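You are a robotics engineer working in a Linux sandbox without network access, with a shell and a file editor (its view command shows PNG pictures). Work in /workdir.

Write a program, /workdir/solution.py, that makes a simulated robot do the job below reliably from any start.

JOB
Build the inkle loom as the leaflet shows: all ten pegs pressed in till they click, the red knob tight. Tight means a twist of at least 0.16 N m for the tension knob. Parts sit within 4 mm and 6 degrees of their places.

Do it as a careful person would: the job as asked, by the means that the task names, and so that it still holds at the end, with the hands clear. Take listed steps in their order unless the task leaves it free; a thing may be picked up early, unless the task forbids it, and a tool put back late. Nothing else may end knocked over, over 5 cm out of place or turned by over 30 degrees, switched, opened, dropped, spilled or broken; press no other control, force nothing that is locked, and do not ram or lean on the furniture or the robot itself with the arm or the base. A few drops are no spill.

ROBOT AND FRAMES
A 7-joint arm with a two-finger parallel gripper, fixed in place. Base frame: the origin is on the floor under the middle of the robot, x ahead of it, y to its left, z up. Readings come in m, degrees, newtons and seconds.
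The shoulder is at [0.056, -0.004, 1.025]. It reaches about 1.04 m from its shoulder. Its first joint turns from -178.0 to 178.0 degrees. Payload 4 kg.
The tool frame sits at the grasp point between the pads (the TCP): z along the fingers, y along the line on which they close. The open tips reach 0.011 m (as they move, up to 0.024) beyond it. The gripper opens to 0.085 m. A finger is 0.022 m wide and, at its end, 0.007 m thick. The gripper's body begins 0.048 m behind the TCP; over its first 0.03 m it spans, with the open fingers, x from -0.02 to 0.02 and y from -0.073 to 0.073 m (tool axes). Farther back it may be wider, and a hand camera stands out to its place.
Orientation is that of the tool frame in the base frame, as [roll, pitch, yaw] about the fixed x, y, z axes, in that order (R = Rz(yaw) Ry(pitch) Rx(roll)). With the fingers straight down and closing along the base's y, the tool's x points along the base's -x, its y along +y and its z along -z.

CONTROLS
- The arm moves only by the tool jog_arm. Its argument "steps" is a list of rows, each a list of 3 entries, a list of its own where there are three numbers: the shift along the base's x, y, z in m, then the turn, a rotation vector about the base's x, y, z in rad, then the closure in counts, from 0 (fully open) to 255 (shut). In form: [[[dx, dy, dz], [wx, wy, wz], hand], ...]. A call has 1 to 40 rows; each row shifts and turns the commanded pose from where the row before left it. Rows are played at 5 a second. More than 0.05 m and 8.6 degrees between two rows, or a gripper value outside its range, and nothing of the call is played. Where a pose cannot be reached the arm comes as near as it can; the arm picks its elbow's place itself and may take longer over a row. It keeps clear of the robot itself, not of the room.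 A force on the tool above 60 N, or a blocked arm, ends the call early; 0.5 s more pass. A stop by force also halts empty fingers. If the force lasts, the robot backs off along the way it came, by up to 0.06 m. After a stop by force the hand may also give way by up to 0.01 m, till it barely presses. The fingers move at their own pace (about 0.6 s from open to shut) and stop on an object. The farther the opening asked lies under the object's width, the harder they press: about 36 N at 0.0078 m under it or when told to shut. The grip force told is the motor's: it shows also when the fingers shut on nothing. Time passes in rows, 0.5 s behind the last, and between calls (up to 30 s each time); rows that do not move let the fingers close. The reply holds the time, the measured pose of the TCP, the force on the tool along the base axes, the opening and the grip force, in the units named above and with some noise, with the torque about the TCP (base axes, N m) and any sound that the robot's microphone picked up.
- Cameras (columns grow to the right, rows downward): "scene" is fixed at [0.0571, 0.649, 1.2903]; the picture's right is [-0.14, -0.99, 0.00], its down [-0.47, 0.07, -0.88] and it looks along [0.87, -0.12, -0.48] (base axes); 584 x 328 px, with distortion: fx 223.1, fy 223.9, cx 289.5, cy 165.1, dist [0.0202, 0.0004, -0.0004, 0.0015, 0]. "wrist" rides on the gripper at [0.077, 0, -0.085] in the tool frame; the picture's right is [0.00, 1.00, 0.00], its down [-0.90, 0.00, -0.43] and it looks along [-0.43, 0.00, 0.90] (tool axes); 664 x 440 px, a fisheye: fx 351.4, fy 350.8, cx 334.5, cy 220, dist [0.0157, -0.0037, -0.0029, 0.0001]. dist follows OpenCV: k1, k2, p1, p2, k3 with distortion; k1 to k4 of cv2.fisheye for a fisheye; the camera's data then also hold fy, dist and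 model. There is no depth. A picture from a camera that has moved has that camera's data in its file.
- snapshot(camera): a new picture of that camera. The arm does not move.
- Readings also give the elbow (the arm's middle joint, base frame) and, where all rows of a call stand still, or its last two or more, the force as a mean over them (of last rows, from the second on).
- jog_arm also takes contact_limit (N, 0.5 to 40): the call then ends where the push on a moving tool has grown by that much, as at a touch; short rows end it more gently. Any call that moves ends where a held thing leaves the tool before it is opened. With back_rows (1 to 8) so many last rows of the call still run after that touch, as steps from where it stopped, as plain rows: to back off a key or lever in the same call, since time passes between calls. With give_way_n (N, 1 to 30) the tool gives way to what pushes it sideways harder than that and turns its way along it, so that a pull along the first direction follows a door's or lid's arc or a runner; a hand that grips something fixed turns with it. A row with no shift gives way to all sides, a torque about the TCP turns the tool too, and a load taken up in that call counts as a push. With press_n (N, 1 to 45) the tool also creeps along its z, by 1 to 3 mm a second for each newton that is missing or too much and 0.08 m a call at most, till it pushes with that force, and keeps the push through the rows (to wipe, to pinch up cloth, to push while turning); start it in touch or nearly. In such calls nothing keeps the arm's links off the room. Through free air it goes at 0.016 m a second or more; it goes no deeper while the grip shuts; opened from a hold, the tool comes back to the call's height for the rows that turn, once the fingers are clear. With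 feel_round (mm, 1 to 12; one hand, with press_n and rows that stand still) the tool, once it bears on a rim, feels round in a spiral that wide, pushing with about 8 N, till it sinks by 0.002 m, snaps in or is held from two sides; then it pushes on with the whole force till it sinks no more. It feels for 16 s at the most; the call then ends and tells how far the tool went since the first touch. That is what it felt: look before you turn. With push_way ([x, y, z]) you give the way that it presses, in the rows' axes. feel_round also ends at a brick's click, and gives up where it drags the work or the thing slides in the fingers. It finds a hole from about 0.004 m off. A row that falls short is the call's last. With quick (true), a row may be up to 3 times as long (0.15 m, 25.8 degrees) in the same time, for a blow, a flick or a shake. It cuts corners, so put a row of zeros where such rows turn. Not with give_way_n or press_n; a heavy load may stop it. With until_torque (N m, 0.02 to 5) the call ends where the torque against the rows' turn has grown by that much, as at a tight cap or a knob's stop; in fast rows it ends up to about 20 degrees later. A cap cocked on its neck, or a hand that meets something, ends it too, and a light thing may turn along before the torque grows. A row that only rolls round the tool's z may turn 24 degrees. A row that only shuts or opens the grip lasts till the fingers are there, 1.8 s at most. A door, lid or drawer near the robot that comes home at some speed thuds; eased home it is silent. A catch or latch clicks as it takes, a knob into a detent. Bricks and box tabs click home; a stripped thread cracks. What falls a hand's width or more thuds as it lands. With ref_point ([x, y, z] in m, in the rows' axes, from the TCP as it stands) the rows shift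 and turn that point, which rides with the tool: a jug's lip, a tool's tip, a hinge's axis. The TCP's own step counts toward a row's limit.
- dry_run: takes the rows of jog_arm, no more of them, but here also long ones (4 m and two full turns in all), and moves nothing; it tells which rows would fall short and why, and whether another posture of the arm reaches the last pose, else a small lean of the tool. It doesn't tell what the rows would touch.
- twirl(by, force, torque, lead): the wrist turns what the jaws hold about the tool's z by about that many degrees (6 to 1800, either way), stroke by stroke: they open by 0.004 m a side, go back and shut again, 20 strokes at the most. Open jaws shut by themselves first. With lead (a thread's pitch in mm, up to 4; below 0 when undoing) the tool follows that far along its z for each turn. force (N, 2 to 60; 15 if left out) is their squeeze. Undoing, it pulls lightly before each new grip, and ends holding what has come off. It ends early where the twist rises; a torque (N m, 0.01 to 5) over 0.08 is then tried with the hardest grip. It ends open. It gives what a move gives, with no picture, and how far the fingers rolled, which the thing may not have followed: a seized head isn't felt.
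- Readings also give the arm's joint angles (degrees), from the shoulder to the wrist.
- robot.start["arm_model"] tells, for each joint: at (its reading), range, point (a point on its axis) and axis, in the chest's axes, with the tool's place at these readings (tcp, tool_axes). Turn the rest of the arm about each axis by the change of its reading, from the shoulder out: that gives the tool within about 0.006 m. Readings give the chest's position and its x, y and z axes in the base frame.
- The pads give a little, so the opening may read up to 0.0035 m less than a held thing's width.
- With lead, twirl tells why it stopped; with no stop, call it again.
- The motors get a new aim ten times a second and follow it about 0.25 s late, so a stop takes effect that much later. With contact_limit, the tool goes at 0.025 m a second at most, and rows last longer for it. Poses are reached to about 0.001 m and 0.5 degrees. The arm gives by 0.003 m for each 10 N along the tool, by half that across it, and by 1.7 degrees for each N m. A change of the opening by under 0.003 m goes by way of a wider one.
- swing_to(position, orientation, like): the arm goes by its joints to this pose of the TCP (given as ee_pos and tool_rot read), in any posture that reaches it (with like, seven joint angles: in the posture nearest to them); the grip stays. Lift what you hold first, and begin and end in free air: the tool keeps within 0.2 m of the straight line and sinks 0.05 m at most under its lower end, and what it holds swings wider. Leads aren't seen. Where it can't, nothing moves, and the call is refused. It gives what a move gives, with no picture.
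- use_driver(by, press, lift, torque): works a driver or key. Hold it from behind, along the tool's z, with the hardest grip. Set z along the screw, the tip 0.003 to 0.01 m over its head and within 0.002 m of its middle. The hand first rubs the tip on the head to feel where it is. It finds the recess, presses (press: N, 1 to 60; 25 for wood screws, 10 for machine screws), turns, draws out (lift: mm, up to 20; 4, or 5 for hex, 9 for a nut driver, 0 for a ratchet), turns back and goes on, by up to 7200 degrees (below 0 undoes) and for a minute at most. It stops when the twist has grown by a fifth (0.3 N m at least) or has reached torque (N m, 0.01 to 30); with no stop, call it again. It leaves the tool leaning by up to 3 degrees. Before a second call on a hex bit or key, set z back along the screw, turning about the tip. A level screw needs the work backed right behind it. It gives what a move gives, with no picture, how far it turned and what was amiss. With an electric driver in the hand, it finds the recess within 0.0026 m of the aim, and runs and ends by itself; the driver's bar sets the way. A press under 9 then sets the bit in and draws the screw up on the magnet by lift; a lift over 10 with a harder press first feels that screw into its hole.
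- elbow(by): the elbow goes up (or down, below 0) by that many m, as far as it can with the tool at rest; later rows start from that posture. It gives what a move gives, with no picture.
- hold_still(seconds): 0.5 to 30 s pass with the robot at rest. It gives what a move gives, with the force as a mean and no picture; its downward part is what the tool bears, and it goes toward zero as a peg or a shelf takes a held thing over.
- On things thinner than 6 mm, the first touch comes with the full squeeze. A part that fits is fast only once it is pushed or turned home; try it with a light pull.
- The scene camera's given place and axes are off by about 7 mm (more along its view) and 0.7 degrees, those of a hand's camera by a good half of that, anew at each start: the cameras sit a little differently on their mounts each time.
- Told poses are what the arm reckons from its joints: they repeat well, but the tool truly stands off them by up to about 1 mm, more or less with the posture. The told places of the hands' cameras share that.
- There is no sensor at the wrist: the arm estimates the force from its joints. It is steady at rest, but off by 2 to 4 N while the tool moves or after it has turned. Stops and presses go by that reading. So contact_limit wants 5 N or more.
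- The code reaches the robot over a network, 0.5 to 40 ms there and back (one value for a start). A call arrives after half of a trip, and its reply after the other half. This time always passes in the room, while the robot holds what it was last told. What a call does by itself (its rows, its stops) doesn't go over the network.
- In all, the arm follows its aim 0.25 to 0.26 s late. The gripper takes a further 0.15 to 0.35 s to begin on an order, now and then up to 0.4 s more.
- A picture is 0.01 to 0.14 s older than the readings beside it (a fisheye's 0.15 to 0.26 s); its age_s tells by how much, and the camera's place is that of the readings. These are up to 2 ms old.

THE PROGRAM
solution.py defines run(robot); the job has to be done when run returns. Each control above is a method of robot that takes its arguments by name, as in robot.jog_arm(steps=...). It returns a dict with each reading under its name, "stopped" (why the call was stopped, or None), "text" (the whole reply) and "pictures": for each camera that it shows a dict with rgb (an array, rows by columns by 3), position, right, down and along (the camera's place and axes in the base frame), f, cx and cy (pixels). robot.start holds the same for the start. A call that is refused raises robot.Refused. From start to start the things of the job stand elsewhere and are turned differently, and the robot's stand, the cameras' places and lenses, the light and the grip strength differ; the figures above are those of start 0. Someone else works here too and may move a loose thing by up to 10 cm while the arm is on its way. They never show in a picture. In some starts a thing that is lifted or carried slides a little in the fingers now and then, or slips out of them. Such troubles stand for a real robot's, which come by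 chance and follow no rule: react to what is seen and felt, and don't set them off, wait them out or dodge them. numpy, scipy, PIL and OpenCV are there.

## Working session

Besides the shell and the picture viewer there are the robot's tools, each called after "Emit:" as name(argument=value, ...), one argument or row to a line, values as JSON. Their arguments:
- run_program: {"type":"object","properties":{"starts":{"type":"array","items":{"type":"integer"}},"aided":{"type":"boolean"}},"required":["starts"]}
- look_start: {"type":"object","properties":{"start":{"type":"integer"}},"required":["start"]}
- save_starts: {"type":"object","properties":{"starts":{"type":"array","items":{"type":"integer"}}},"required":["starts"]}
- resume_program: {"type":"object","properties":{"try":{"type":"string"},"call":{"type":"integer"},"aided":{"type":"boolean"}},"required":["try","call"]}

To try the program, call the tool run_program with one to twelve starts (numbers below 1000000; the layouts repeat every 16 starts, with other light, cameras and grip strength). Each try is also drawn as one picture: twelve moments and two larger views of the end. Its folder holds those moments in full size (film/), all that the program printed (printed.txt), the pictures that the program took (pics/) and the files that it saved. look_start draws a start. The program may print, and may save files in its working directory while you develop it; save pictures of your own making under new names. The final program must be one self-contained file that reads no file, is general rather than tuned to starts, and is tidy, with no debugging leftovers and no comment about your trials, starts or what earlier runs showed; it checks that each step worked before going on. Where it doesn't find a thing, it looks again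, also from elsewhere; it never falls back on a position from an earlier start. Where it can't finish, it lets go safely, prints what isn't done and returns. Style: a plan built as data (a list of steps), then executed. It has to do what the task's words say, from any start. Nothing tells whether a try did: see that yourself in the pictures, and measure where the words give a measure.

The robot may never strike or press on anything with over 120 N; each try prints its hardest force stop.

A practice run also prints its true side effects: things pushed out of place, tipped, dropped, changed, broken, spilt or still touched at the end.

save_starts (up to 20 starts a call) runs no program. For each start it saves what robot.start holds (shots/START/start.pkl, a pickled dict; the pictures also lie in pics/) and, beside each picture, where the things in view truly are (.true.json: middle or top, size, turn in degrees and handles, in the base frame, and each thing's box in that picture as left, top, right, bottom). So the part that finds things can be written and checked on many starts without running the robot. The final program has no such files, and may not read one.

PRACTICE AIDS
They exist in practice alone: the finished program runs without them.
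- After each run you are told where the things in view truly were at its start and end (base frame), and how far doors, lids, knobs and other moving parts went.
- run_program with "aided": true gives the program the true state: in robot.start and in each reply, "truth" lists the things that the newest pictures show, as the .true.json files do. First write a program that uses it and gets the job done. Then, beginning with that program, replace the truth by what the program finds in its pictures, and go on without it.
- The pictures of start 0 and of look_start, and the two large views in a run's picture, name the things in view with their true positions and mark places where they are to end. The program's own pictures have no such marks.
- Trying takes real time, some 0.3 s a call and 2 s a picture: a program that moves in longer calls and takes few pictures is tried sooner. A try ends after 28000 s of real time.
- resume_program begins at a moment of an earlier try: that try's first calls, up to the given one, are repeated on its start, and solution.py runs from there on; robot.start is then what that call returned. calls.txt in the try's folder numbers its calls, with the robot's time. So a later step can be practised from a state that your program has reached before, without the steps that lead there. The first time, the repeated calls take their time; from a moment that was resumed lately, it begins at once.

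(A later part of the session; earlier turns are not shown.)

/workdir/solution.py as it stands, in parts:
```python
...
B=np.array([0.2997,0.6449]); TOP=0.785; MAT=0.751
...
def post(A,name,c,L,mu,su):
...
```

```bash
cd /workdir; cat dev/mech_post.py; echo ------; tail -n 80 solution.py; echo -----; cat dev/explore_head.py; cat dev/mont.py
```

```text
def rz(a): return Rot.from_rotvec(Z*np.radians(a)).as_matrix()
def about(T,point,rv):
    R=Rot.from_rotvec(rv).as_matrix(); return pose(point+R@(T[:3,3]-point),R@T[:3,:3])
def post(A,name,c,L,mu,su):
    Pn=pose(np.array(c)-V*L/2,np.array([U,V,Z]).T)
    if name=='tall post': G=tool(Pn[:3,3]+V*0.04+Z*0.0185,unit(-Z+V*0.6),V)
    else: G=tool(np.array(c)-V*0.02+Z*0.0165,unit(-Z+V*0.25),V)
    A.swing(sh(G,Z*0.1-V*0.05-U*0.05),0)
    A.go(sh(G,Z*0.06),hand=counts(0.06)); A.go(sh(G,Z*0.03),G,step=0.02); A.grip(255,'grip')
    hold=np.linalg.inv(Pn)@A.T
    A.go(sh(G,Z*0.07),step=0.02)
    S=pose(W(B[0]+su,B[1]-0.06,0.7585),np.array([-U,-V,Z]).T)
    mid=pose(W(B[0]+0.16,B[1]-0.13,0.85),rz(90)@np.array([U,V,Z]).T)
    A.go(mid@hold,sh(S,Z*0.07)@hold,tag='turn'); A.go(sh(S,Z*0.01)@hold,step=0.02); A.go(sh(S,-Z*0.001)@hold,step=0.003)
    A.grip(counts(0.06)); A.go(sh(A.T,Z*0.06)); r=A.snap([name])
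    t=[t for t in r['truth'] if t['name']==name][0]; a=np.radians(t['yaw']); ey=np.array([-np.sin(a),np.cos(a),0])
    S=pose(np.array(t['centre'])*[1,1,0]+Z*0.7585-ey*L/2,np.array([np.cross(ey,Z),ey,Z]).T)
    hold=tool(np.array([0,min(L-0.03,0.105),-0.0075+0.0015])+np.array([0,1,1])*0.022/2**.5+np.array([0,-1,1])*0.011/2**.5,np.array([0,-1,-1.]),np.array([0,-1,1.]))
    G=S@hold
    A.swing(sh(G,Z*0.1),0,'swing'); A.go(sh(G,Z*0.03),G,step=0.02); A.grip(255,'grip'); hold=np.linalg.inv(S)@A.T
    A.go(sh(G,Z*0.16),step=0.03)
    M=pose(W(B[0]+mu,B[1]+0.0207,TOP),np.array([U,Z,-V]).T)
    up=sh(M,Z*0.06-V*0.05)@hold
    half=tool(up[:3,3]+Z*0.03,G[:3,2],U)
    A.go(half,up,tag='roll')
    A.go(sh(M,Z*0.04)@hold,sh(M,Z*0.004)@hold,step=0.02,tag='near'); A.snap([name])
    A.still(5,'feel',press_n=12,feel_round=3,push_way=[0,0,-1])
    A.grip(counts(0.06)); A.go(sh(A.T,-A.T[:3,2]*0.1)); A.snap([name,'loom base'])
def truth(A,name): return [t for t in A.last['truth'] if t['name']==name][0]
def fetch(A,k,name,zz,first=False,row=0):
    t=np.radians(15); zt=V*np.sin(t)-Z*np.cos(t)
    c=W(B[0]-0.222-0.042*k,B[1]-0.140+0.13*row,0.763)
    tip=c+V*0.0405
    G=tool(c-V*0.007-zt*0.016,zt,-V)
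    A.snap(); p=truth(A,name)
    if first: A.swing(sh(G,Z*0.2),50)
    A.go(sh(G,Z*0.08),hand=counts(0.026))
    A.go(sh(G,Z*0.02),G,step=0.02); r=A.grip(255); hold=pose(-tip)@A.T
    assert r['grip_width']<0.017
    A.go(sh(G,Z*0.06),step=0.02)
    Rp=rz(p['yaw']+45); n=Rp@V
    H=np.array(p['centre'])*[1,1,0]-n*0.0075+Z*(0.759+zz)
    P=pose(H,Rp)@hold
    A.go(sh(P,-n*0.11),sh(P,-n*0.02)); A.go(sh(P,-n*0.004),step=0.01); A.go(sh(P,-n*0.002)); A.snap()
    return P,H,n
------
            if r['stopped']: break
        if 'out of reach' in r['text']: print('SHORT',r['text'])
        return r
    def grip(s,h,tag=None):
        s.hand=h; return s.read(s.r.jog_arm(steps=[[[0,0,0],[0,0,0],h]]),tag)
    def still(s,n,tag=None,**kw): return s.read(s.r.jog_arm(steps=[[[0,0,0],[0,0,0],s.hand]]*n,**kw),tag)
    def swing(s,T,psi,tag=None):
        q,_=s.k.solve(T,np.array([float(psi)]))
        return s.read(s.r.swing_to(position=T[:3,3].tolist(),orientation=Rot.from_matrix(T[:3,:3]).as_euler('xyz',degrees=True).tolist(),like=q[0,0].tolist()),tag)
    def snap(s,names=()):
        r=s.r.snapshot(camera='wrist')
        for t in r.get('truth',[]):
            if t['name'] in names: print('   truth',t['name'],uvz(t['centre']),t['yaw'],t['tilt'],t['foot_top_z'],t['size'])
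        return r
B=np.array([0.2997,0.6449]); TOP=0.785; MAT=0.751
def brief(A,tag,names,z=None):
    r=A.last; f=uvz(r.get('mean force',r['force'])).round(1)
    tr=[(t['name'][:5],(uvz(t['centre'])*1000).round(1).tolist(),t['yaw'],t['tilt']) for t in r.get('truth',[]) if t['name'] in names or (z and t['name']=='warp peg' and abs(t['centre'][2]-z)<0.012)]
    print(tag,(uvz(r['ee_pos'])*1000).round(1),f,r.get('heard',''),'STOP' if r['stopped'] else '',tr)
def rz(a): return Rot.from_rotvec(Z*np.radians(a)).as_matrix()
def about(T,point,rv):
    R=Rot.from_rotvec(rv).as_matrix(); return pose(point+R@(T[:3,3]-point),R@T[:3,:3])
def post(A,name,c,L,mu,su):
    Pn=pose(np.array(c)-V*L/2,np.array([U,V,Z]).T)
    if name=='tall post': G=tool(Pn[:3,3]+V*0.04+Z*0.0185,unit(-Z+V*0.6),V)
    else: G=tool(np.array(c)-V*0.02+Z*0.0165,unit(-Z+V*0.25),V)
    A.swing(sh(G,Z*0.1-V*0.05-U*0.05),0)
    A.go(sh(G,Z*0.06),hand=counts(0.06)); A.go(sh(G,Z*0.03),G,step=0.02); A.grip(255,'grip')
    hold=np.linalg.inv(Pn)@A.T
    A.go(sh(G,Z*0.07),step=0.02)
    S=pose(W(B[0]+su,B[1]-0.06,0.7585),np.array([-U,-V,Z]).T)
    mid=pose(W(B[0]+0.16,B[1]-0.13,0.85),rz(90)@np.array([U,V,Z]).T)
    A.go(mid@hold,sh(S,Z*0.07)@hold,tag='turn'); A.go(sh(S,Z*0.01)@hold,step=0.02); A.go(sh(S,-Z*0.001)@hold,step=0.003)
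    A.grip(counts(0.06)); A.go(sh(A.T,Z*0.06)); r=A.snap([name])
    t=[t for t in r['truth'] if t['name']==name][0]; a=np.radians(t['yaw']); ey=np.array([-np.sin(a),np.cos(a),0])
    S=pose(np.array(t['centre'])*[1,1,0]+Z*0.7585-ey*L/2,np.array([np.cross(ey,Z),ey,Z]).T)
    hold=tool(np.array([0,min(L-0.03,0.105),-0.0075+0.0015])+np.array([0,1,1])*0.022/2**.5+np.array([0,-1,1])*0.011/2**.5,np.array([0,-1,-1.]),np.array([0,-1,1.]))
    G=S@hold
    A.swing(sh(G,Z*0.1),0,'swing'); A.go(sh(G,Z*0.03),G,step=0.02); A.grip(255,'grip'); hold=np.linalg.inv(S)@A.T
    A.go(sh(G,Z*0.16),step=0.03)
    M=pose(W(B[0]+mu,B[1]+0.0207,TOP),np.array([U,Z,-V]).T)
    up=sh(M,Z*0.06-V*0.05)@hold
    half=tool(up[:3,3]+Z*0.03,G[:3,2],U)
    A.go(half,up,tag='roll')
    A.go(sh(M,Z*0.04)@hold,sh(M,Z*0.004)@hold,step=0.02,tag='near'); A.snap([name])
    A.still(5,'feel',press_n=12,feel_round=3,push_way=[0,0,-1])
    A.grip(counts(0.06)); A.go(sh(A.T,-A.T[:3,2]*0.1)); A.snap([name,'loom base'])
def truth(A,name): return [t for t in A.last['truth'] if t['name']==name][0]
def fetch(A,k,name,zz,first=False,row=0):
    t=np.radians(15); zt=V*np.sin(t)-Z*np.cos(t)
    c=W(B[0]-0.222-0.042*k,B[1]-0.140+0.13*row,0.763)
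    tip=c+V*0.0405
    G=tool(c-V*0.007-zt*0.016,zt,-V)
    A.snap(); p=truth(A,name)
    if first: A.swing(sh(G,Z*0.2),50)
    A.go(sh(G,Z*0.08),hand=counts(0.026))
    A.go(sh(G,Z*0.02),G,step=0.02); r=A.grip(255); hold=pose(-tip)@A.T
    assert r['grip_width']<0.017
    A.go(sh(G,Z*0.06),step=0.02)
    Rp=rz(p['yaw']+45); n=Rp@V
    H=np.array(p['centre'])*[1,1,0]-n*0.0075+Z*(0.759+zz)
    P=pose(H,Rp)@hold
    A.go(sh(P,-n*0.11),sh(P,-n*0.02)); A.go(sh(P,-n*0.004),step=0.01); A.go(sh(P,-n*0.002)); A.snap()
    return P,H,n
np.set_printoptions(precision=1)
def run(robot):
    A=Arm(robot)
    name='tall post'
    post(A,name,[0.899,-0.069,0.7585],0.234,-0.049,0.085)
    P,H,n=fetch(A,0,name,0.136,True)
    A.still(2); brief(A,'rest',[name],H[2])
    for i in range(8):
        A.read(A.r.jog_arm(steps=[[(n*0.0012).tolist(),[0,0,0],255]]+[[[0,0,0],[0,0,0],255]]*2)); brief(A,i,[name],H[2])
    ref=(H-A.T[:3,3]); ref-=n*(ref@n)
    for i in range(10):
        w=n*np.radians(7)
        rows=[[(n*0.0002).tolist(),(w*s).tolist(),255] for s in (1,1,-1,-1,-1,-1,1,1)]+[[[0,0,0],[0,0,0],255]]*2
        A.read(A.r.jog_arm(steps=rows,ref_point=ref.tolist())); brief(A,'tw%d'%i,[name],H[2])
        if 'heard' in A.last: break
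    A.snap()
-----
import numpy as np, cv2, pickle
from scipy.spatial.transform import Rotation as Rot
np.set_printoptions(precision=4,suppress=True,linewidth=160)
U=np.array([1,-1,0])/2**.5; V=np.array([1,1,0])/2**.5; Z=np.array([0,0,1.])
def W(u,v,z): return u*U+v*V+z*Z
def unit(a): a=np.asarray(a,float); return a/np.linalg.norm(a)
CAM_P=np.array([0.077,0,-0.085]); CAM_R=np.array([[0,1,0],[-0.9027,0,-0.4302],[-0.4302,0,0.9027]]).T
class Arm:
    def __init__(s,robot):
        s.r=robot; s.last=robot.start; s.hand=0
        s.p=np.array(s.last['ee_pos']); s.R=Rot.from_euler('xyz',s.last['tool_rot'],degrees=True).as_matrix()
    def go(s,p,R=None,hand=None,step=0.045,astep=8,**kw):
        R=s.R if R is None else R
        if hand is not None: s.hand=hand
        d=np.asarray(p)-s.p; w=Rot.from_matrix(R@s.R.T).as_rotvec()
        n=int(max(1,np.ceil(np.linalg.norm(d)/step),np.ceil(np.degrees(np.linalg.norm(w))/astep)))
        row=[(d/n).tolist(),(w/n).tolist(),s.hand]
        while n>0:
            s.last=s.r.jog_arm(steps=[row]*min(n,40),**kw); n-=40
        s.p=np.array(s.last['ee_pos']); s.R=Rot.from_euler('xyz',s.last['tool_rot'],degrees=True).as_matrix()
        return s.last
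    def cam(s,c,at,right):
        a=unit(np.asarray(at)-c); r=unit(right-a*(a@right)); d=np.cross(a,r)
        R=np.array([r,d,a]).T@CAM_R.T
        R=Rot.from_matrix(R).as_matrix()
        return s.go(c-R@CAM_P,R)
import sys,cv2,numpy as np,glob
def mont(files,out,cols=3,scale=1.0,rot=False):
    ims=[]
    for f in files:
        im=cv2.imread(f)
        if rot: im=im[::-1,::-1].copy()
        im=cv2.resize(im,None,fx=scale,fy=scale,interpolation=cv2.INTER_CUBIC if scale>1 else cv2.INTER_AREA)
        cv2.putText(im,f.split('/')[-1][:-4],(5,20),0,0.6,(0,255,255),2); ims.append(im)
    h=max(i.shape[0] for i in ims); w=max(i.shape[1] for i in ims)
    ims=[cv2.copyMakeBorder(i,0,h-i.shape[0],0,w-i.shape[1],cv2.BORDER_CONSTANT) for i in ims]
    while len(ims)%cols: ims.append(np.zeros_like(ims[0]))
    cv2.imwrite(out,np.vstack([np.hstack(ims[i:i+cols]) for i in range(0,len(ims),cols)]))
if __name__=='__main__':
    mont(sys.argv[4:],sys.argv[1],int(sys.argv[2]),float(sys.argv[3]))
```

```bash
cd /workdir; ls shots/0 shots/0/pics; python -c "
import json
for t in json.load(open('shots/0/pics/000_wrist.true.json')): print(t)
" | cut -c1-420; ls runs/*/pics | head -150; python dev/mont.py tmp/m.png 4 0.6 $(for i in $(seq 0 15); do echo shots/$i/pics/000_wrist.png; done)
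```

```text
shots/0:
pics
start.pkl

shots/0/pics:
000_scene.json
000_scene.png
000_scene.true.json
000_wrist.json
000_wrist.png
000_wrist.true.json
time_s
things
runs/002_start1/pics:
000_scene.json
000_scene.png
000_wrist.json
000_wrist.png

runs/003_start1/pics:
000_scene.json
000_scene.png
000_wrist.json
000_wrist.png
002_wrist.json
002_wrist.png
004_wrist.json
004_wrist.png
007_wrist.json
007_wrist.png
009_wrist.json
009_wrist.png
011_wrist.json
011_wrist.png
013_wrist.json
013_wrist.png
015_wrist.json
015_wrist.png
018_wrist.json
018_wrist.png
020_wrist.json
020_wrist.png
022_wrist.json
022_wrist.png
024_wrist.json
024_wrist.png

runs/004_start1/pics:
000_scene.json
000_scene.png
000_wrist.json
000_wrist.png
002_wrist.json
002_wrist.png
004_wrist.json
004_wrist.png
006_wrist.json
006_wrist.png
009_wrist.json
009_wrist.png
012_wrist.json
012_wrist.png
014_wrist.json
014_wrist.png
016_wrist.json
016_wrist.png
019_wrist.json
019_wrist.png
021_wrist.json
021_wrist.png
023_wrist.json
023_wrist.png
025_wrist.json
025_wrist.png
028_wrist.json
028_wrist.png
030_wrist.json
030_wrist.png
033_wrist.json
033_wrist.png
035_wrist.json
035_wrist.png
037_wrist.json
037_wrist.png
039_wrist.json
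039_wrist.png
042_wrist.json
042_wrist.png
044_wrist.json
044_wrist.png
047_wrist.json
047_wrist.png
049_wrist.json
049_wrist.png
051_wrist.json
051_wrist.png

runs/005_start1/pics:
000_scene.json
000_scene.png
000_wrist.json
000_wrist.png
006_scene.json
006_scene.png
008_scene.json
008_scene.png
010_scene.json
010_scene.png
014_scene.json
014_scene.png
015_wrist.json
015_wrist.png
018_scene.json
018_scene.png
019_wrist.json
019_wrist.png
023_scene.json
023_scene.png
024_wrist.json
024_wrist.png

runs/006_start13/pics:
000_scene.json
000_scene.png
000_wrist.json
000_wrist.png
004_wrist.json
004_wrist.png
009_wrist.json
009_wrist.png
011_wrist.json
011_wrist.png
023_wrist.json
023_wrist.png
026_wrist.json
026_wrist.png
031_wrist.json
031_wrist.png
034_wrist.json
034_wrist.png
036_wrist.json
036_wrist.png
040_wrist.json
040_wrist.png
042_wrist.json
042_wrist.png
047_wrist.json
047_wrist.png
050_wrist.json
050_wrist.png
053_wrist.json
053_wrist.png
056_wrist.json
056_wrist.png
059_wrist.json
059_wrist.png
062_wrist.json
062_wrist.png
064_wrist.json
064_wrist.png

runs/007_start13/pics:
065_wrist.json
```

View /workdir/tmp/m.png

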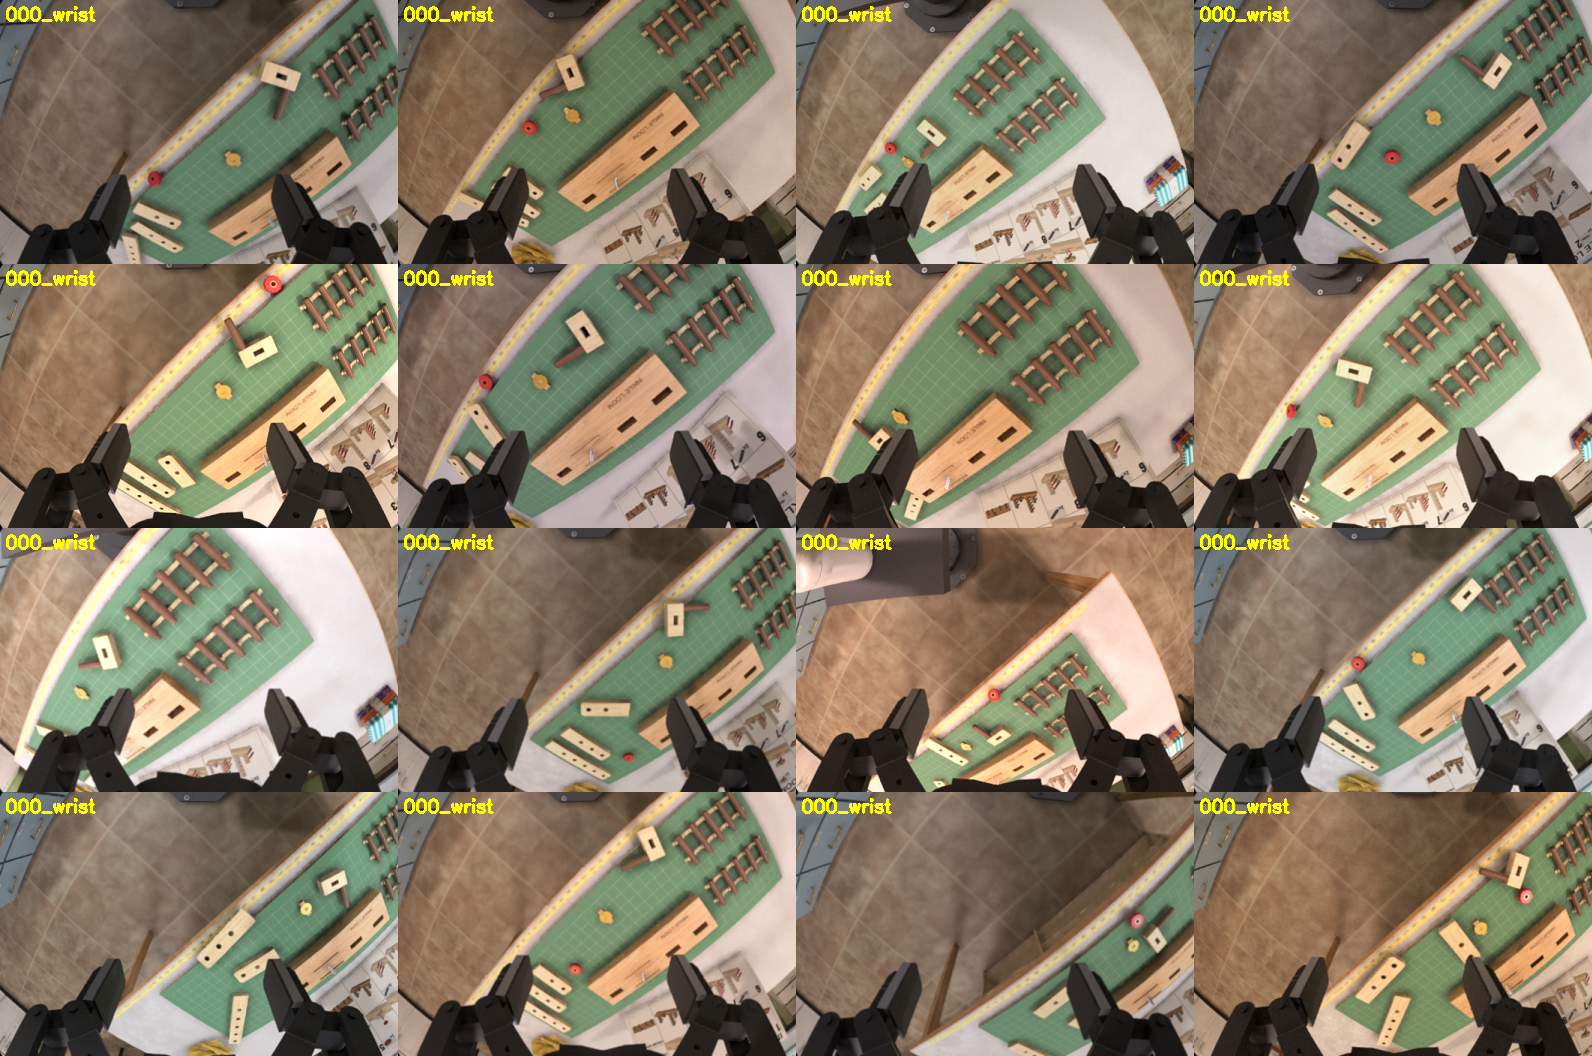

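```bash
cd /workdir; python -c "
import json
for t in json.load(open('shots/0/pics/000_wrist.true.json'))['things']: print(t)
" | cut -c1-360; cat shots/0/pics/000_wrist.json; ls runs/011_start13; cat runs/011_start13/calls.txt | head -50
```

```text
{'name': 'short post', 'centre': [0.765, -0.07, 0.758], 'size': [0.04, 0.114, 0.015], 'yaw': -32.0, 'tilt': 0, 'foot_top_z': [0.751, 0.766], 'box': [220, 331, 304, 383]}
{'name': 'tall post', 'centre': [0.964, -0.174, 0.756], 'size': [0.04, 0.234, 0.015], 'yaw': -98.0, 'tilt': 5, 'foot_top_z': [0.74, 0.773], 'box': [202, 386, 239, 453]}
{'name': 'medium post', 'centre': [0.855, -0.081, 0.758], 'size': [0.04, 0.154, 0.015], 'yaw': -45.0, 'tilt': 0, 'foot_top_z': [0.751, 0.766], 'box': [215, 362, 307, 422]}
{'name': 'tension block', 'centre': [0.47, 0.157, 0.762], 'size': [0.066, 0.094, 0.022], 'yaw': 76.0, 'tilt': 0, 'foot_top_z': [0.751, 0.773], 'box': [427, 99, 505, 203]}
{'name': 'brass washer', 'centre': [0.605, 0.095, 0.76], 'size': [0.028, 0.028, 0.002], 'yaw': -45.0, 'tilt': 0, 'foot_top_z': [0.759, 0.761], 'box': [376, 256, 401, 277]}
{'name': 'warp peg', 'centre': [0.329, 0.386, 0.763], 'size': [0.014, 0.014, 0.081], 'yaw': -45.0, 'tilt': 90, 'foot_top_z': [0.756, 0.77], 'box': [611, 20, 649, 86]}
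{'name': 'warp peg', 'centre': [0.359, 0.356, 0.763], 'size': [0.014, 0.014, 0.081], 'yaw': -45.0, 'tilt': 90, 'foot_top_z': [0.756, 0.77], 'box': [593, 39, 631, 104]}
{'name': 'warp peg', 'centre': [0.389, 0.326, 0.763], 'size': [0.014, 0.014, 0.081], 'yaw': -45.0, 'tilt': 90, 'foot_top_z': [0.756, 0.77], 'box': [573, 60, 611, 124]}
{'name': 'warp peg', 'centre': [0.418, 0.297, 0.763], 'size': [0.014, 0.014, 0.081], 'yaw': -45.0, 'tilt': 90, 'foot_top_z': [0.756, 0.77], 'box': [550, 83, 590, 146]}
{'name': 'warp peg', 'centre': [0.448, 0.267, 0.763], 'size': [0.014, 0.014, 0.081], 'yaw': -45.0, 'tilt': 90, 'foot_top_z': [0.756, 0.77], 'box': [524, 107, 567, 168]}
{'name': 'warp peg', 'centre': [0.421, 0.478, 0.763], 'size': [0.014, 0.014, 0.081], 'yaw': -45.0, 'tilt': 90, 'foot_top_z': [0.756, 0.77], 'box': [652, 108, 675, 160]}
{'name': 'warp peg', 'centre': [0.451, 0.448, 0.763], 'size': [0.014, 0.014, 0.081], 'yaw': -45.0, 'tilt': 90, 'foot_top_z': [0.756, 0.77], 'box': [635, 127, 659, 179]}
{'name': 'warp peg', 'centre': [0.48, 0.418, 0.763], 'size': [0.014, 0.014, 0.081], 'yaw': -45.0, 'tilt': 90, 'foot_top_z': [0.756, 0.77], 'box': [616, 148, 641, 198]}
{'name': 'warp peg', 'centre': [0.51, 0.389, 0.763], 'size': [0.014, 0.014, 0.081], 'yaw': -45.0, 'tilt': 90, 'foot_top_z': [0.756, 0.77], 'box': [596, 169, 622, 218]}
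{'name': 'warp peg', 'centre': [0.54, 0.359, 0.763], 'size': [0.014, 0.014, 0.081], 'yaw': -45.0, 'tilt': 90, 'foot_top_z': [0.756, 0.77], 'box': [574, 191, 602, 239]}
{'name': 'tension knob', 'centre': [0.657, -0.062, 0.753], 'size': [0.032, 0.032, 0.016], 'yaw': -57.0, 'tilt': 46, 'foot_top_z': [0.733, 0.773], 'box': [246, 285, 271, 312]}
{"position": [0.3879, 0.032, 1.1019], "right": [0.0025, 1.0, 0.0011], "down": [0.9027, -0.0027, 0.4302], "along": [0.4302, -0.0, -0.9027], "f": 351.4, "cx": 334.5, "cy": 220.0, "fy": 350.8, "dist": [0.0157, -0.0037, -0.0029, 0.0001], "model": "fisheye", "age_s": 0.208}calls.txt
film
film.png
pics
printed.txt
solution.py
1 4.2 s swing_to
2 5.5 s jog_arm
3 6.8 s jog_arm
4 8.6 s jog_arm
5 9.9 s jog_arm
6 13.7 s jog_arm
7 14.4 s jog_arm
8 15.7 s jog_arm
9 17.0 s jog_arm
10 17.9 s jog_arm
11 17.9 s snapshot
12 32.7 s swing_to
13 34.4 s jog_arm
14 36.0 s jog_arm
15 37.7 s jog_arm
16 41.8 s jog_arm
17 43.4 s jog_arm
18 43.4 s snapshot
19 47.0 s jog_arm
20 48.4 s jog_arm
21 49.5 s jog_arm
22 49.5 s snapshot
23 49.5 s snapshot
24 56.3 s swing_to
25 57.4 s jog_arm
26 58.9 s jog_arm
27 60.0 s jog_arm
28 61.1 s jog_arm
29 63.2 s jog_arm
30 64.1 s jog_arm
31 64.8 s jog_arm
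32 64.8 s snapshot
33 65.8 s jog_arm
34 66.9 s jog_arm
35 68.0 s jog_arm
36 69.1 s jog_arm
37 70.2 s jog_arm
38 71.3 s jog_arm
39 72.4 s jog_arm
40 73.5 s jog_arm
41 74.7 s jog_arm
42 77.2 s jog_arm
43 79.7 s jog_arm
44 82.2 s jog_arm
45 84.7 s jog_arm
46 87.2 s jog_arm
47 89.7 s jog_arm
48 92.2 s jog_arm
49 92.2 s snapshot
```

```bash
cd /workdir; python dev/mont.py tmp/m.png 3 0.85 runs/004_start1/pics/0{02,04,09,14,19,25,33,39,47}_wrist.png && python dev/mont.py tmp/m2.png 3 0.85 runs/006_start13/pics/0{09,23,34,56}_wrist.png runs/011_start13/pics/0{18,32}_wrist.png
```

```text
[ WARN:0@0.061] global loadsave.cpp:275 findDecoder imread_('runs/011_start13/pics/018_wrist.png'): can't open/read file: check file path/integrity
Traceback (most recent call last):
  File "/workdir/dev/mont.py", line 14, in <module>
    mont(sys.argv[4:],sys.argv[1],int(sys.argv[2]),float(sys.argv[3]))
    ~~~~^^^^^^^^^^^^^^^^^^^^^^^^^^^^^^^^^^^^^^^^^^^^^^^^^^^^^^^^^^^^^^
  File "/workdir/dev/mont.py", line 7, in mont
    im=cv2.resize(im,None,fx=scale,fy=scale,interpolation=cv2.INTER_CUBIC if scale>1 else cv2.INTER_AREA)
cv2.error: OpenCV(4.12.0) /io/opencv/modules/imgproc/src/resize.cpp:4208: error: (-215:Assertion failed) !ssize.empty() in function 'resize'
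```

```bash
cd /workdir; ls runs/011_start13/pics/*.png; python dev/mont.py tmp/m2.png 3 0.85 runs/006_start13/pics/0{09,23,34,56}_wrist.png $(ls runs/011_start13/pics/*.png | tail -n 5 | sed -n '1p;4p')
```

```text
runs/011_start13/pics/000_scene.png
runs/011_start13/pics/000_wrist.png
runs/011_start13/pics/013_wrist.png
runs/011_start13/pics/023_wrist.png
runs/011_start13/pics/028_wrist.png
runs/011_start13/pics/029_wrist.png
runs/011_start13/pics/040_wrist.png
runs/011_start13/pics/062_wrist.png
```

View /workdir/tmp/m.png

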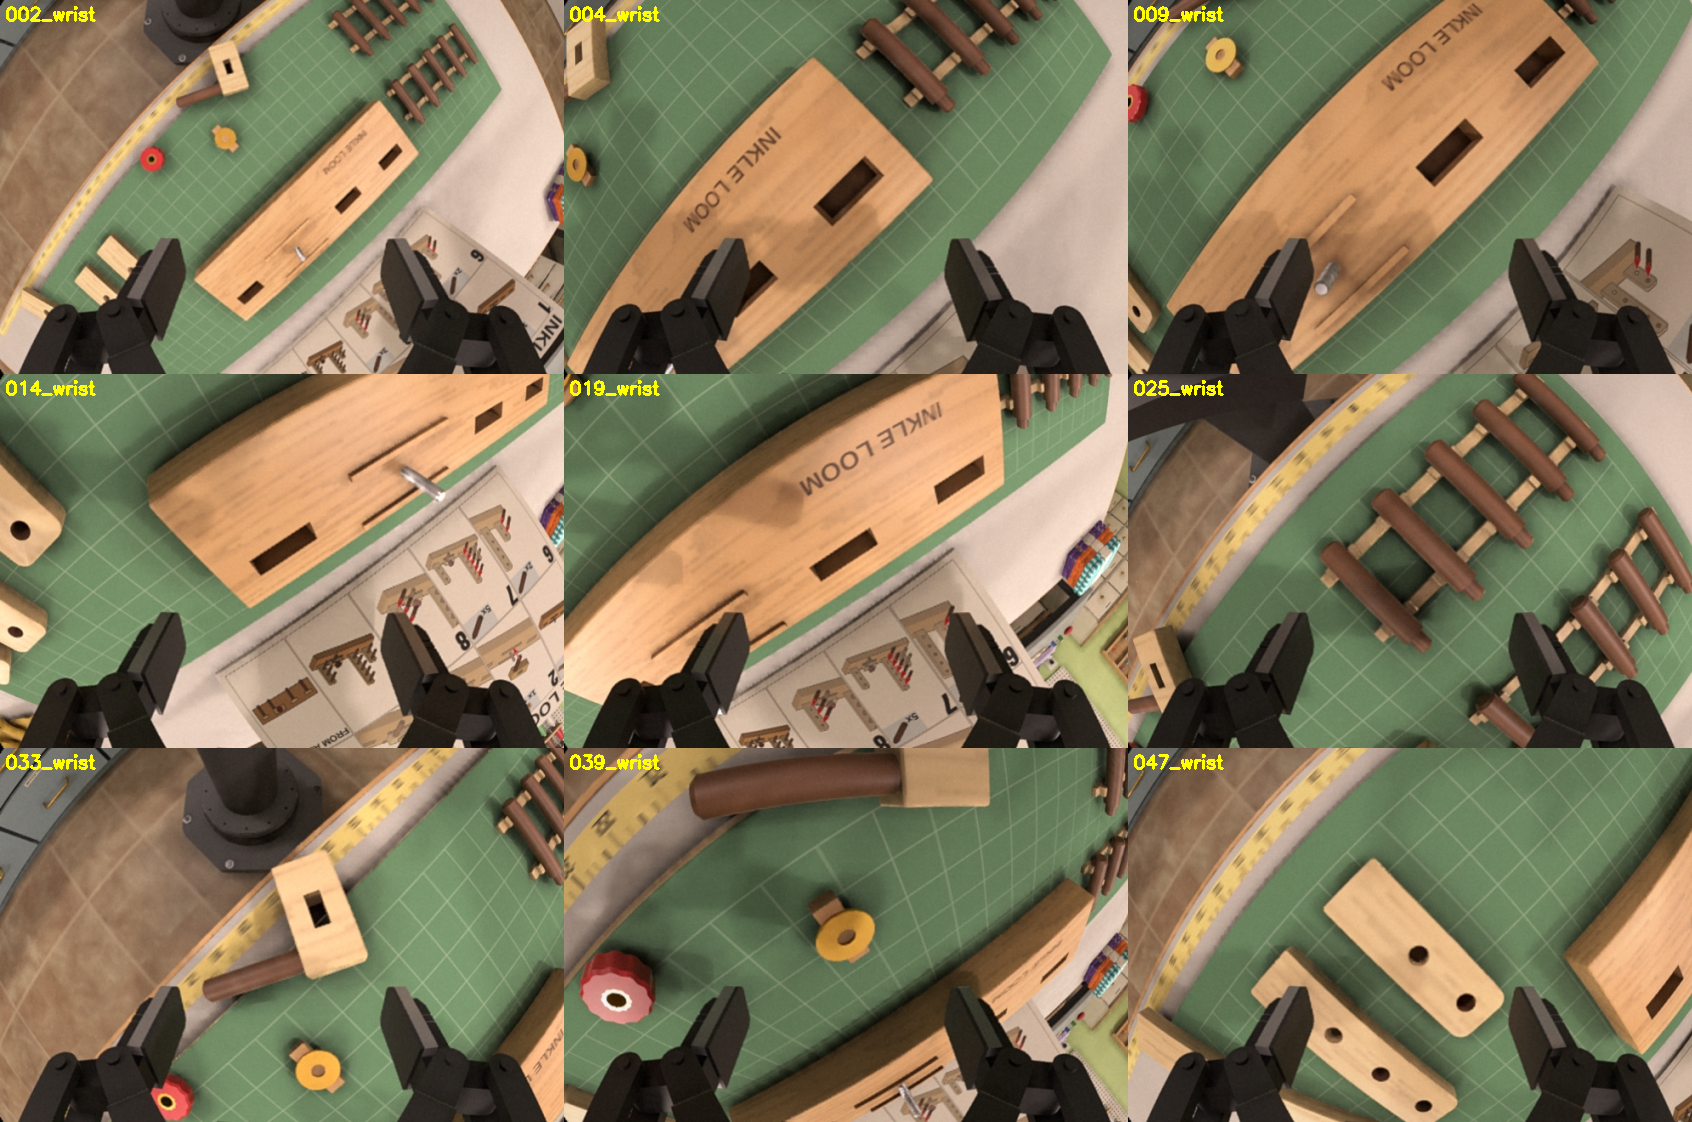

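View /workdir/tmp/m2.png

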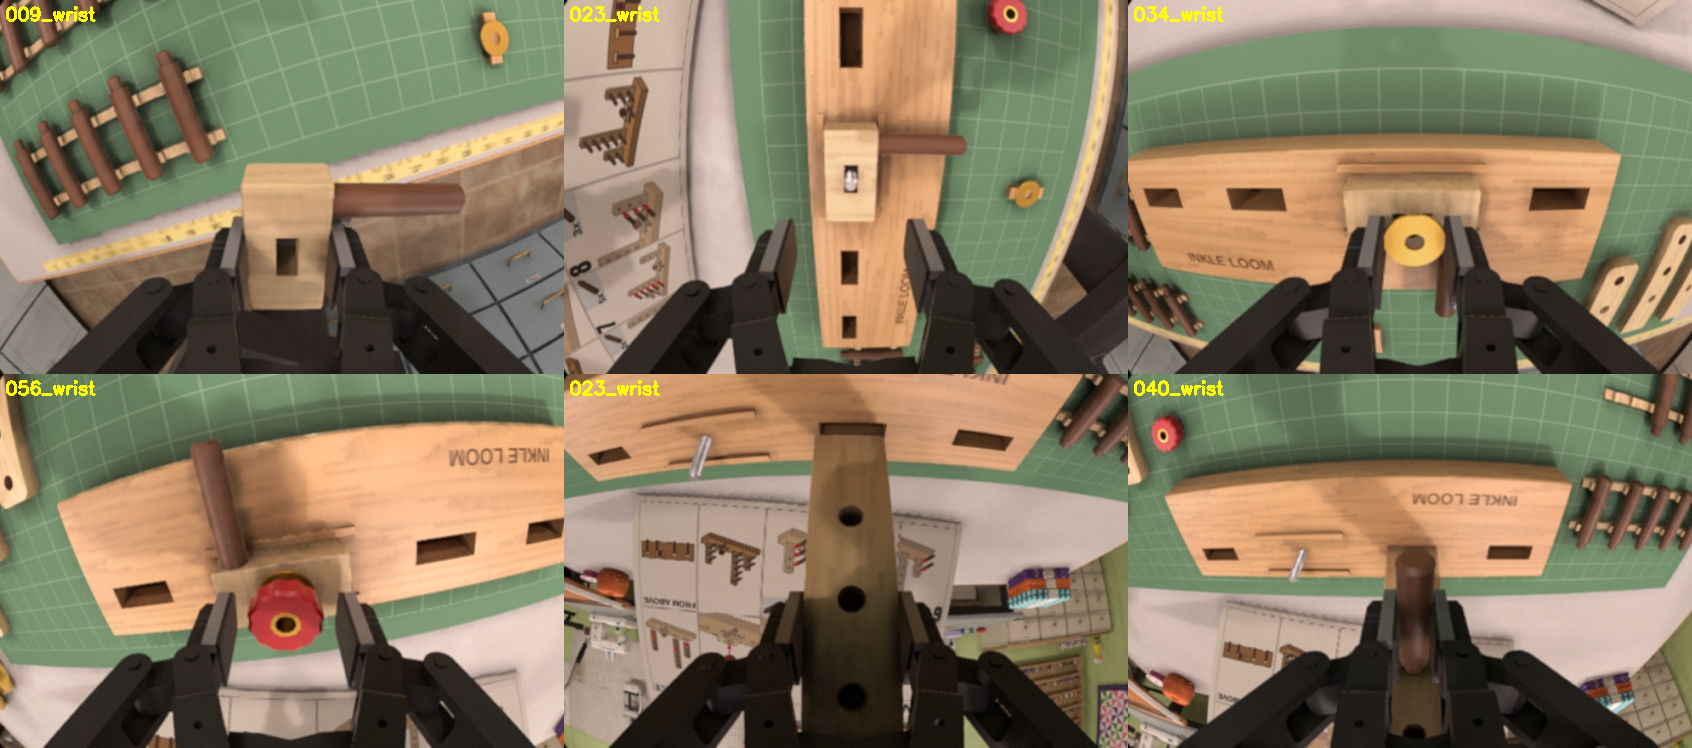

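```bash
cd /workdir; mkdir -p src; cat > src/p0_head.py <<'EOF'
"""Builds the inkle loom: finds the parts with the wrist camera and fits them in the leaflet's order.

Lengths are in metres and angles in degrees; a pose is a 4 x 4 matrix in the robot's base frame.
"""
import itertools
from dataclasses import dataclass, field

import cv2
import numpy as np
from numpy.linalg import inv, norm
from scipy.spatial.transform import Rotation

EOF
cat > src/p1_geom.py <<'EOF'

# ---------------------------------------------------------------- geometry

X, Y, Z = np.eye(3)


def unit(a):
    a = np.asarray(a, float)
    return a / (norm(a, axis=-1, keepdims=True) + 1e-12)


def sin(angle):
    return np.sin(np.radians(angle))


def cos(angle):
    return np.cos(np.radians(angle))


def pose(place=(0, 0, 0), turn=(0, 0, 0)):
    """The pose at a place, turned by a rotation vector."""
    T = np.eye(4)
    T[:3, :3] = Rotation.from_rotvec(np.array(turn, float), degrees=True).as_matrix()
    T[:3, 3] = place
    return T


def frame(place, z, x):
    """The pose at a place with the given z axis and its x axis as near to x as it can be."""
    z = unit(z)
    x = unit(x - z * (x @ z))
    T = pose(place)
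    T[:3, :3] = np.array([x, np.cross(z, x), z]).T
    return T


def shifted(T, by):
    return pose(by) @ T


def turned(T, point, turn):
    return pose(point, turn) @ pose(-np.asarray(point)) @ T


def carry(T, points):
    return np.asarray(points, float) @ T[:3, :3].T + T[:3, 3]


def turn_between(A, B):
    return Rotation.from_matrix(B[:3, :3] @ A[:3, :3].T).as_rotvec(degrees=True)


def angle_between(a, b):
    return np.degrees(np.arccos(np.clip(unit(a) @ unit(b), -1, 1)))


def between(A, B, step=0.04, laps=0):
    """Poses from A to B: z swings the short way while the pose rolls about it, with laps whole turns added."""
    swing = unit(np.cross(A[:3, 2], B[:3, 2])) * angle_between(A[:3, 2], B[:3, 2])
    x = pose(turn=swing)[:3, :3] @ A[:3, 0]
    roll = np.degrees(np.arctan2(-x @ B[:3, 1], x @ B[:3, 0])) + 360 * laps
    way = B[:3, 3] - A[:3, 3]
    n = int(np.ceil(max(norm(way) / step, np.hypot(norm(swing), roll) / 8, 1)))
    t = np.arange(1, n + 1)[:, None] / n
    poses = np.tile(np.eye(4), (n, 1, 1))
    poses[:, :3, :3] = (Rotation.from_rotvec(swing * t, degrees=True).as_matrix() @ A[:3, :3]
                        @ Rotation.from_rotvec(Z * roll * t, degrees=True).as_matrix())
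    poses[:, :3, 3] = A[:3, 3] + way * t
    return list(poses)


class Kinematics:
    """The arm as shoulder, elbow and wrist. A posture is the elbow's swivel and the wrist's flip."""

    def __init__(self, start):
        model = start["arm_model"]
        points = np.array(model["point"]) + start["chest position"]
        self.shoulder = np.array([points[0, 0], points[0, 1], points[1, 2]])
        self.upper = norm(points[3] - self.shoulder)
        self.fore = norm(points[5] - points[3])
        self.hand = norm(np.array(model["tcp"]) + start["chest position"] - points[5])
        self.limits = np.array(model["range"], float)

    def posture(self, T, elbow, joints):
        line = unit(T[:3, 3] - self.hand * T[:3, 2] - self.shoulder)
        side, arm = unit(np.cross(Z, line)), elbow - self.shoulder
        return np.degrees(np.arctan2(arm @ side, arm @ np.cross(line, side))), int(joints[5] < 0)

    def joints(self, path, postures):
        """Joint angles along a path, as pose by posture by joint, followed without jumps."""
        path, postures = np.reshape(path, (-1, 1, 4, 4)), np.reshape(postures, (1, -1, 2))
        swivel, R = postures[..., :1], path[..., :3, :3]
        wrist = path[..., :3, 3] - self.hand * R[..., 2] - self.shoulder
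        line = unit(wrist)
        span = np.clip(norm(wrist, axis=-1, keepdims=True), 0.15, self.upper + self.fore - 1e-5)
        foot = (self.upper ** 2 - self.fore ** 2 + span ** 2) / (2 * span)
        side = unit(np.cross(Z, line))
        out = cos(swivel) * np.cross(line, side) + sin(swivel) * side
        elbow = foot * line + np.sqrt(self.upper ** 2 - foot ** 2) * out
        upper, fore = unit(elbow), unit(span * line - elbow)
        hinge, level = unit(np.cross(upper, fore)), unit(np.cross(Z, upper))
        M = np.stack([np.cross(hinge, fore), hinge, fore], -2) @ (R * [-1, -1, 1])
        q = np.degrees(np.stack([
            np.arctan2(upper[..., 1], upper[..., 0]), np.arccos(upper[..., 2]),
            np.arctan2((hinge * np.cross(level, upper)).sum(-1), (hinge * level).sum(-1)),
            np.arccos((upper * fore).sum(-1)), -np.arctan2(M[..., 1, 2], M[..., 0, 2]),
            np.arccos(np.clip(M[..., 2, 2], -1, 1)), -np.arctan2(M[..., 2, 1], -M[..., 2, 0])], -1))
        flips = np.round((np.unwrap(q[..., 4], period=180, axis=0) - q[..., 4]) / 180 + postures[..., 1]) % 2
        q[..., 5] *= 1 - 2 * flips
        q[..., 4::2] = (q[..., 4::2] + 180 * flips[..., None] + 180) % 360 - 180
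        return np.unwrap(q, period=360, axis=0)

    def margin(self, path, postures):
        """For each posture, the degrees that the path keeps from joint limits and stretched or singular joints."""
        q = self.joints(path, postures)
        room = np.minimum(q - self.limits[:, 0], self.limits[:, 1] - q).min(-1)
        room = np.minimum(room, np.minimum(q[..., 3] - 12, 2 * q[..., 1] - 6)).min(0)
        jump = np.abs(np.diff(q[..., 4], axis=0, prepend=q[:1, :, 4])).max(0)
        return np.minimum(room, 40 - jump)

EOF
cat > dev/survey.py <<'EOF'
import pickle
CAM=pose((0.077,0,-0.085)); CAM[:3,:3]=Rotation.from_matrix(np.array([[0,1,0],[-0.9027,0,-0.4302],[-0.4302,0,0.9027]]).T).as_matrix()
U=np.array([1,-1,0])/2**.5; V=np.array([1,1,0])/2**.5
class Arm:
    def __init__(s,robot):
        s.r=robot; s.k=Kinematics(robot.start); s.read(robot.start); s.pics=[]
    def read(s,r):
        s.last=r; s.T=pose(r['ee_pos']); s.T[:3,:3]=Rotation.from_euler('xyz',r['tool_rot'],degrees=True).as_matrix()
        s.post=s.k.posture(s.T,np.array(r['elbow']),r['joint angles']); return r
    def play(s,path):
        rows=[[(B[:3,3]-A[:3,3]).tolist(),np.radians(turn_between(A,B)).tolist(),0] for A,B in zip([s.T]+path,path)]
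        p0=s.post
        for i in range(0,len(rows),40): r=s.read(s.r.jog_arm(steps=rows[i:i+40]))
        q=s.k.joints(path,[p0])[-1,0]
        print('t',r['time'],'n',len(rows),'err',((s.T[:3,3]-path[-1][:3,3])*1000).round(1),norm(turn_between(s.T,path[-1])).round(2),'psi',round(p0[0]),round(s.post[0]),'q',np.round(r['joint angles']),'pred',q.round(),r['stopped'],'out of reach' in r['text'])
    def snap(s,tag):
        r=s.r.snapshot(camera='wrist'); p=dict(r['pictures']['wrist']); p['rgb']=cv2.imencode('.png',p['rgb'])[1]
        s.pics.append(dict(tag=tag,pic=p,T=s.T,truth=r.get('truth'),width=r['grip_width'])); return r
    def look(s,at,dist,lean,right,tag,first=False):
        best=None
        for dv in (0,10,20,30,40,50):
            out=unit((at-s.k.shoulder)*[1,1,0])
            z=unit(-Z+lean+out*np.tan(np.radians(dv)))
            for roll in (0,-20,20,-40,40):
                T=frame(at-z*dist,z,pose(turn=Z*roll)[:3,:3]@right)@inv(CAM)
                for laps in (0,1,-1):
                    path=between(s.T,T,laps=laps)
                    m=s.k.margin([T],[(30,0)])[0] if first else s.k.margin([s.T]+path,[s.post])[0]
                    c=dv+abs(roll)*0.3+max(0,15-m)*3+len(path)*0.05
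                    if best is None or c<best[0]: best=(c,T,path,m)
        c,T,path,m=best
        if first:
            s.read(s.r.swing_to(position=T[:3,3].tolist(),orientation=Rotation.from_matrix(T[:3,:3]).as_euler('xyz',degrees=True).tolist(),like=s.k.joints([T],[(30,0)])[0,0].tolist())); print('swing',s.last['time'],s.post)
        else:
            print(tag,'m',round(m),end=' '); s.play(path)
        s.snap(tag)
def run(robot):
    A=Arm(robot); things={}
    def note():
        for t in A.last.get('truth',[])+(A.pics[-1]['truth'] if A.pics else []): things[t['name']]=t
    note()
    pegs=[t['centre'] for t in robot.start['truth'] if t['name']=='brass washer']
    b=np.array(things['loom base']['centre']) if 'loom base' in things else np.array(pegs[0])+0.15*V if pegs else np.array([0.65,0.25,0.75])
    b[2]=0.751
    A.look(b-0.08*V,0.36,0*Z,U,'mid',True); note()
    b=np.array(things['loom base']['centre']); b[2]=0.751
    A.look(b-0.08*V-0.27*U,0.34,0*Z,U,'left'); note()
    t=b+Z*0.034
    A.look(t,0.22,0.35*U,V,'cal0'); A.look(t,0.22,0.5*V,U,'cal1'); A.look(t,0.22,-0.35*U,-V,'cal2'); A.look(t,0.22,-0.15*V,U,'cal3')
    A.look(b-0.08*V+0.30*U,0.34,0*Z,U,'right'); note()
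    for name in ('tall post','medium post','short post','tension knob','brass washer','tension block'):
        if name not in things: print('missing',name); continue
        c=np.array(things[name]['centre']); d=0.25 if 'post' in name else 0.2
        side=np.cross(Z,unit((c-A.k.shoulder)*[1,1,0]))
        A.look(c,d,0.3*side,-side,name+' 0'); A.look(c,d,-0.3*side,-side,name+' 1'); note()
    A.look(b-0.29*U-0.075*V,0.22,0.2*V,U,'pegs')
    pickle.dump(A.pics,open('survey.pkl','wb'))
EOF
cat src/p0_head.py src/p1_geom.py dev/survey.py > solution.py; python -c "import solution"
```

```text
(no output)
```

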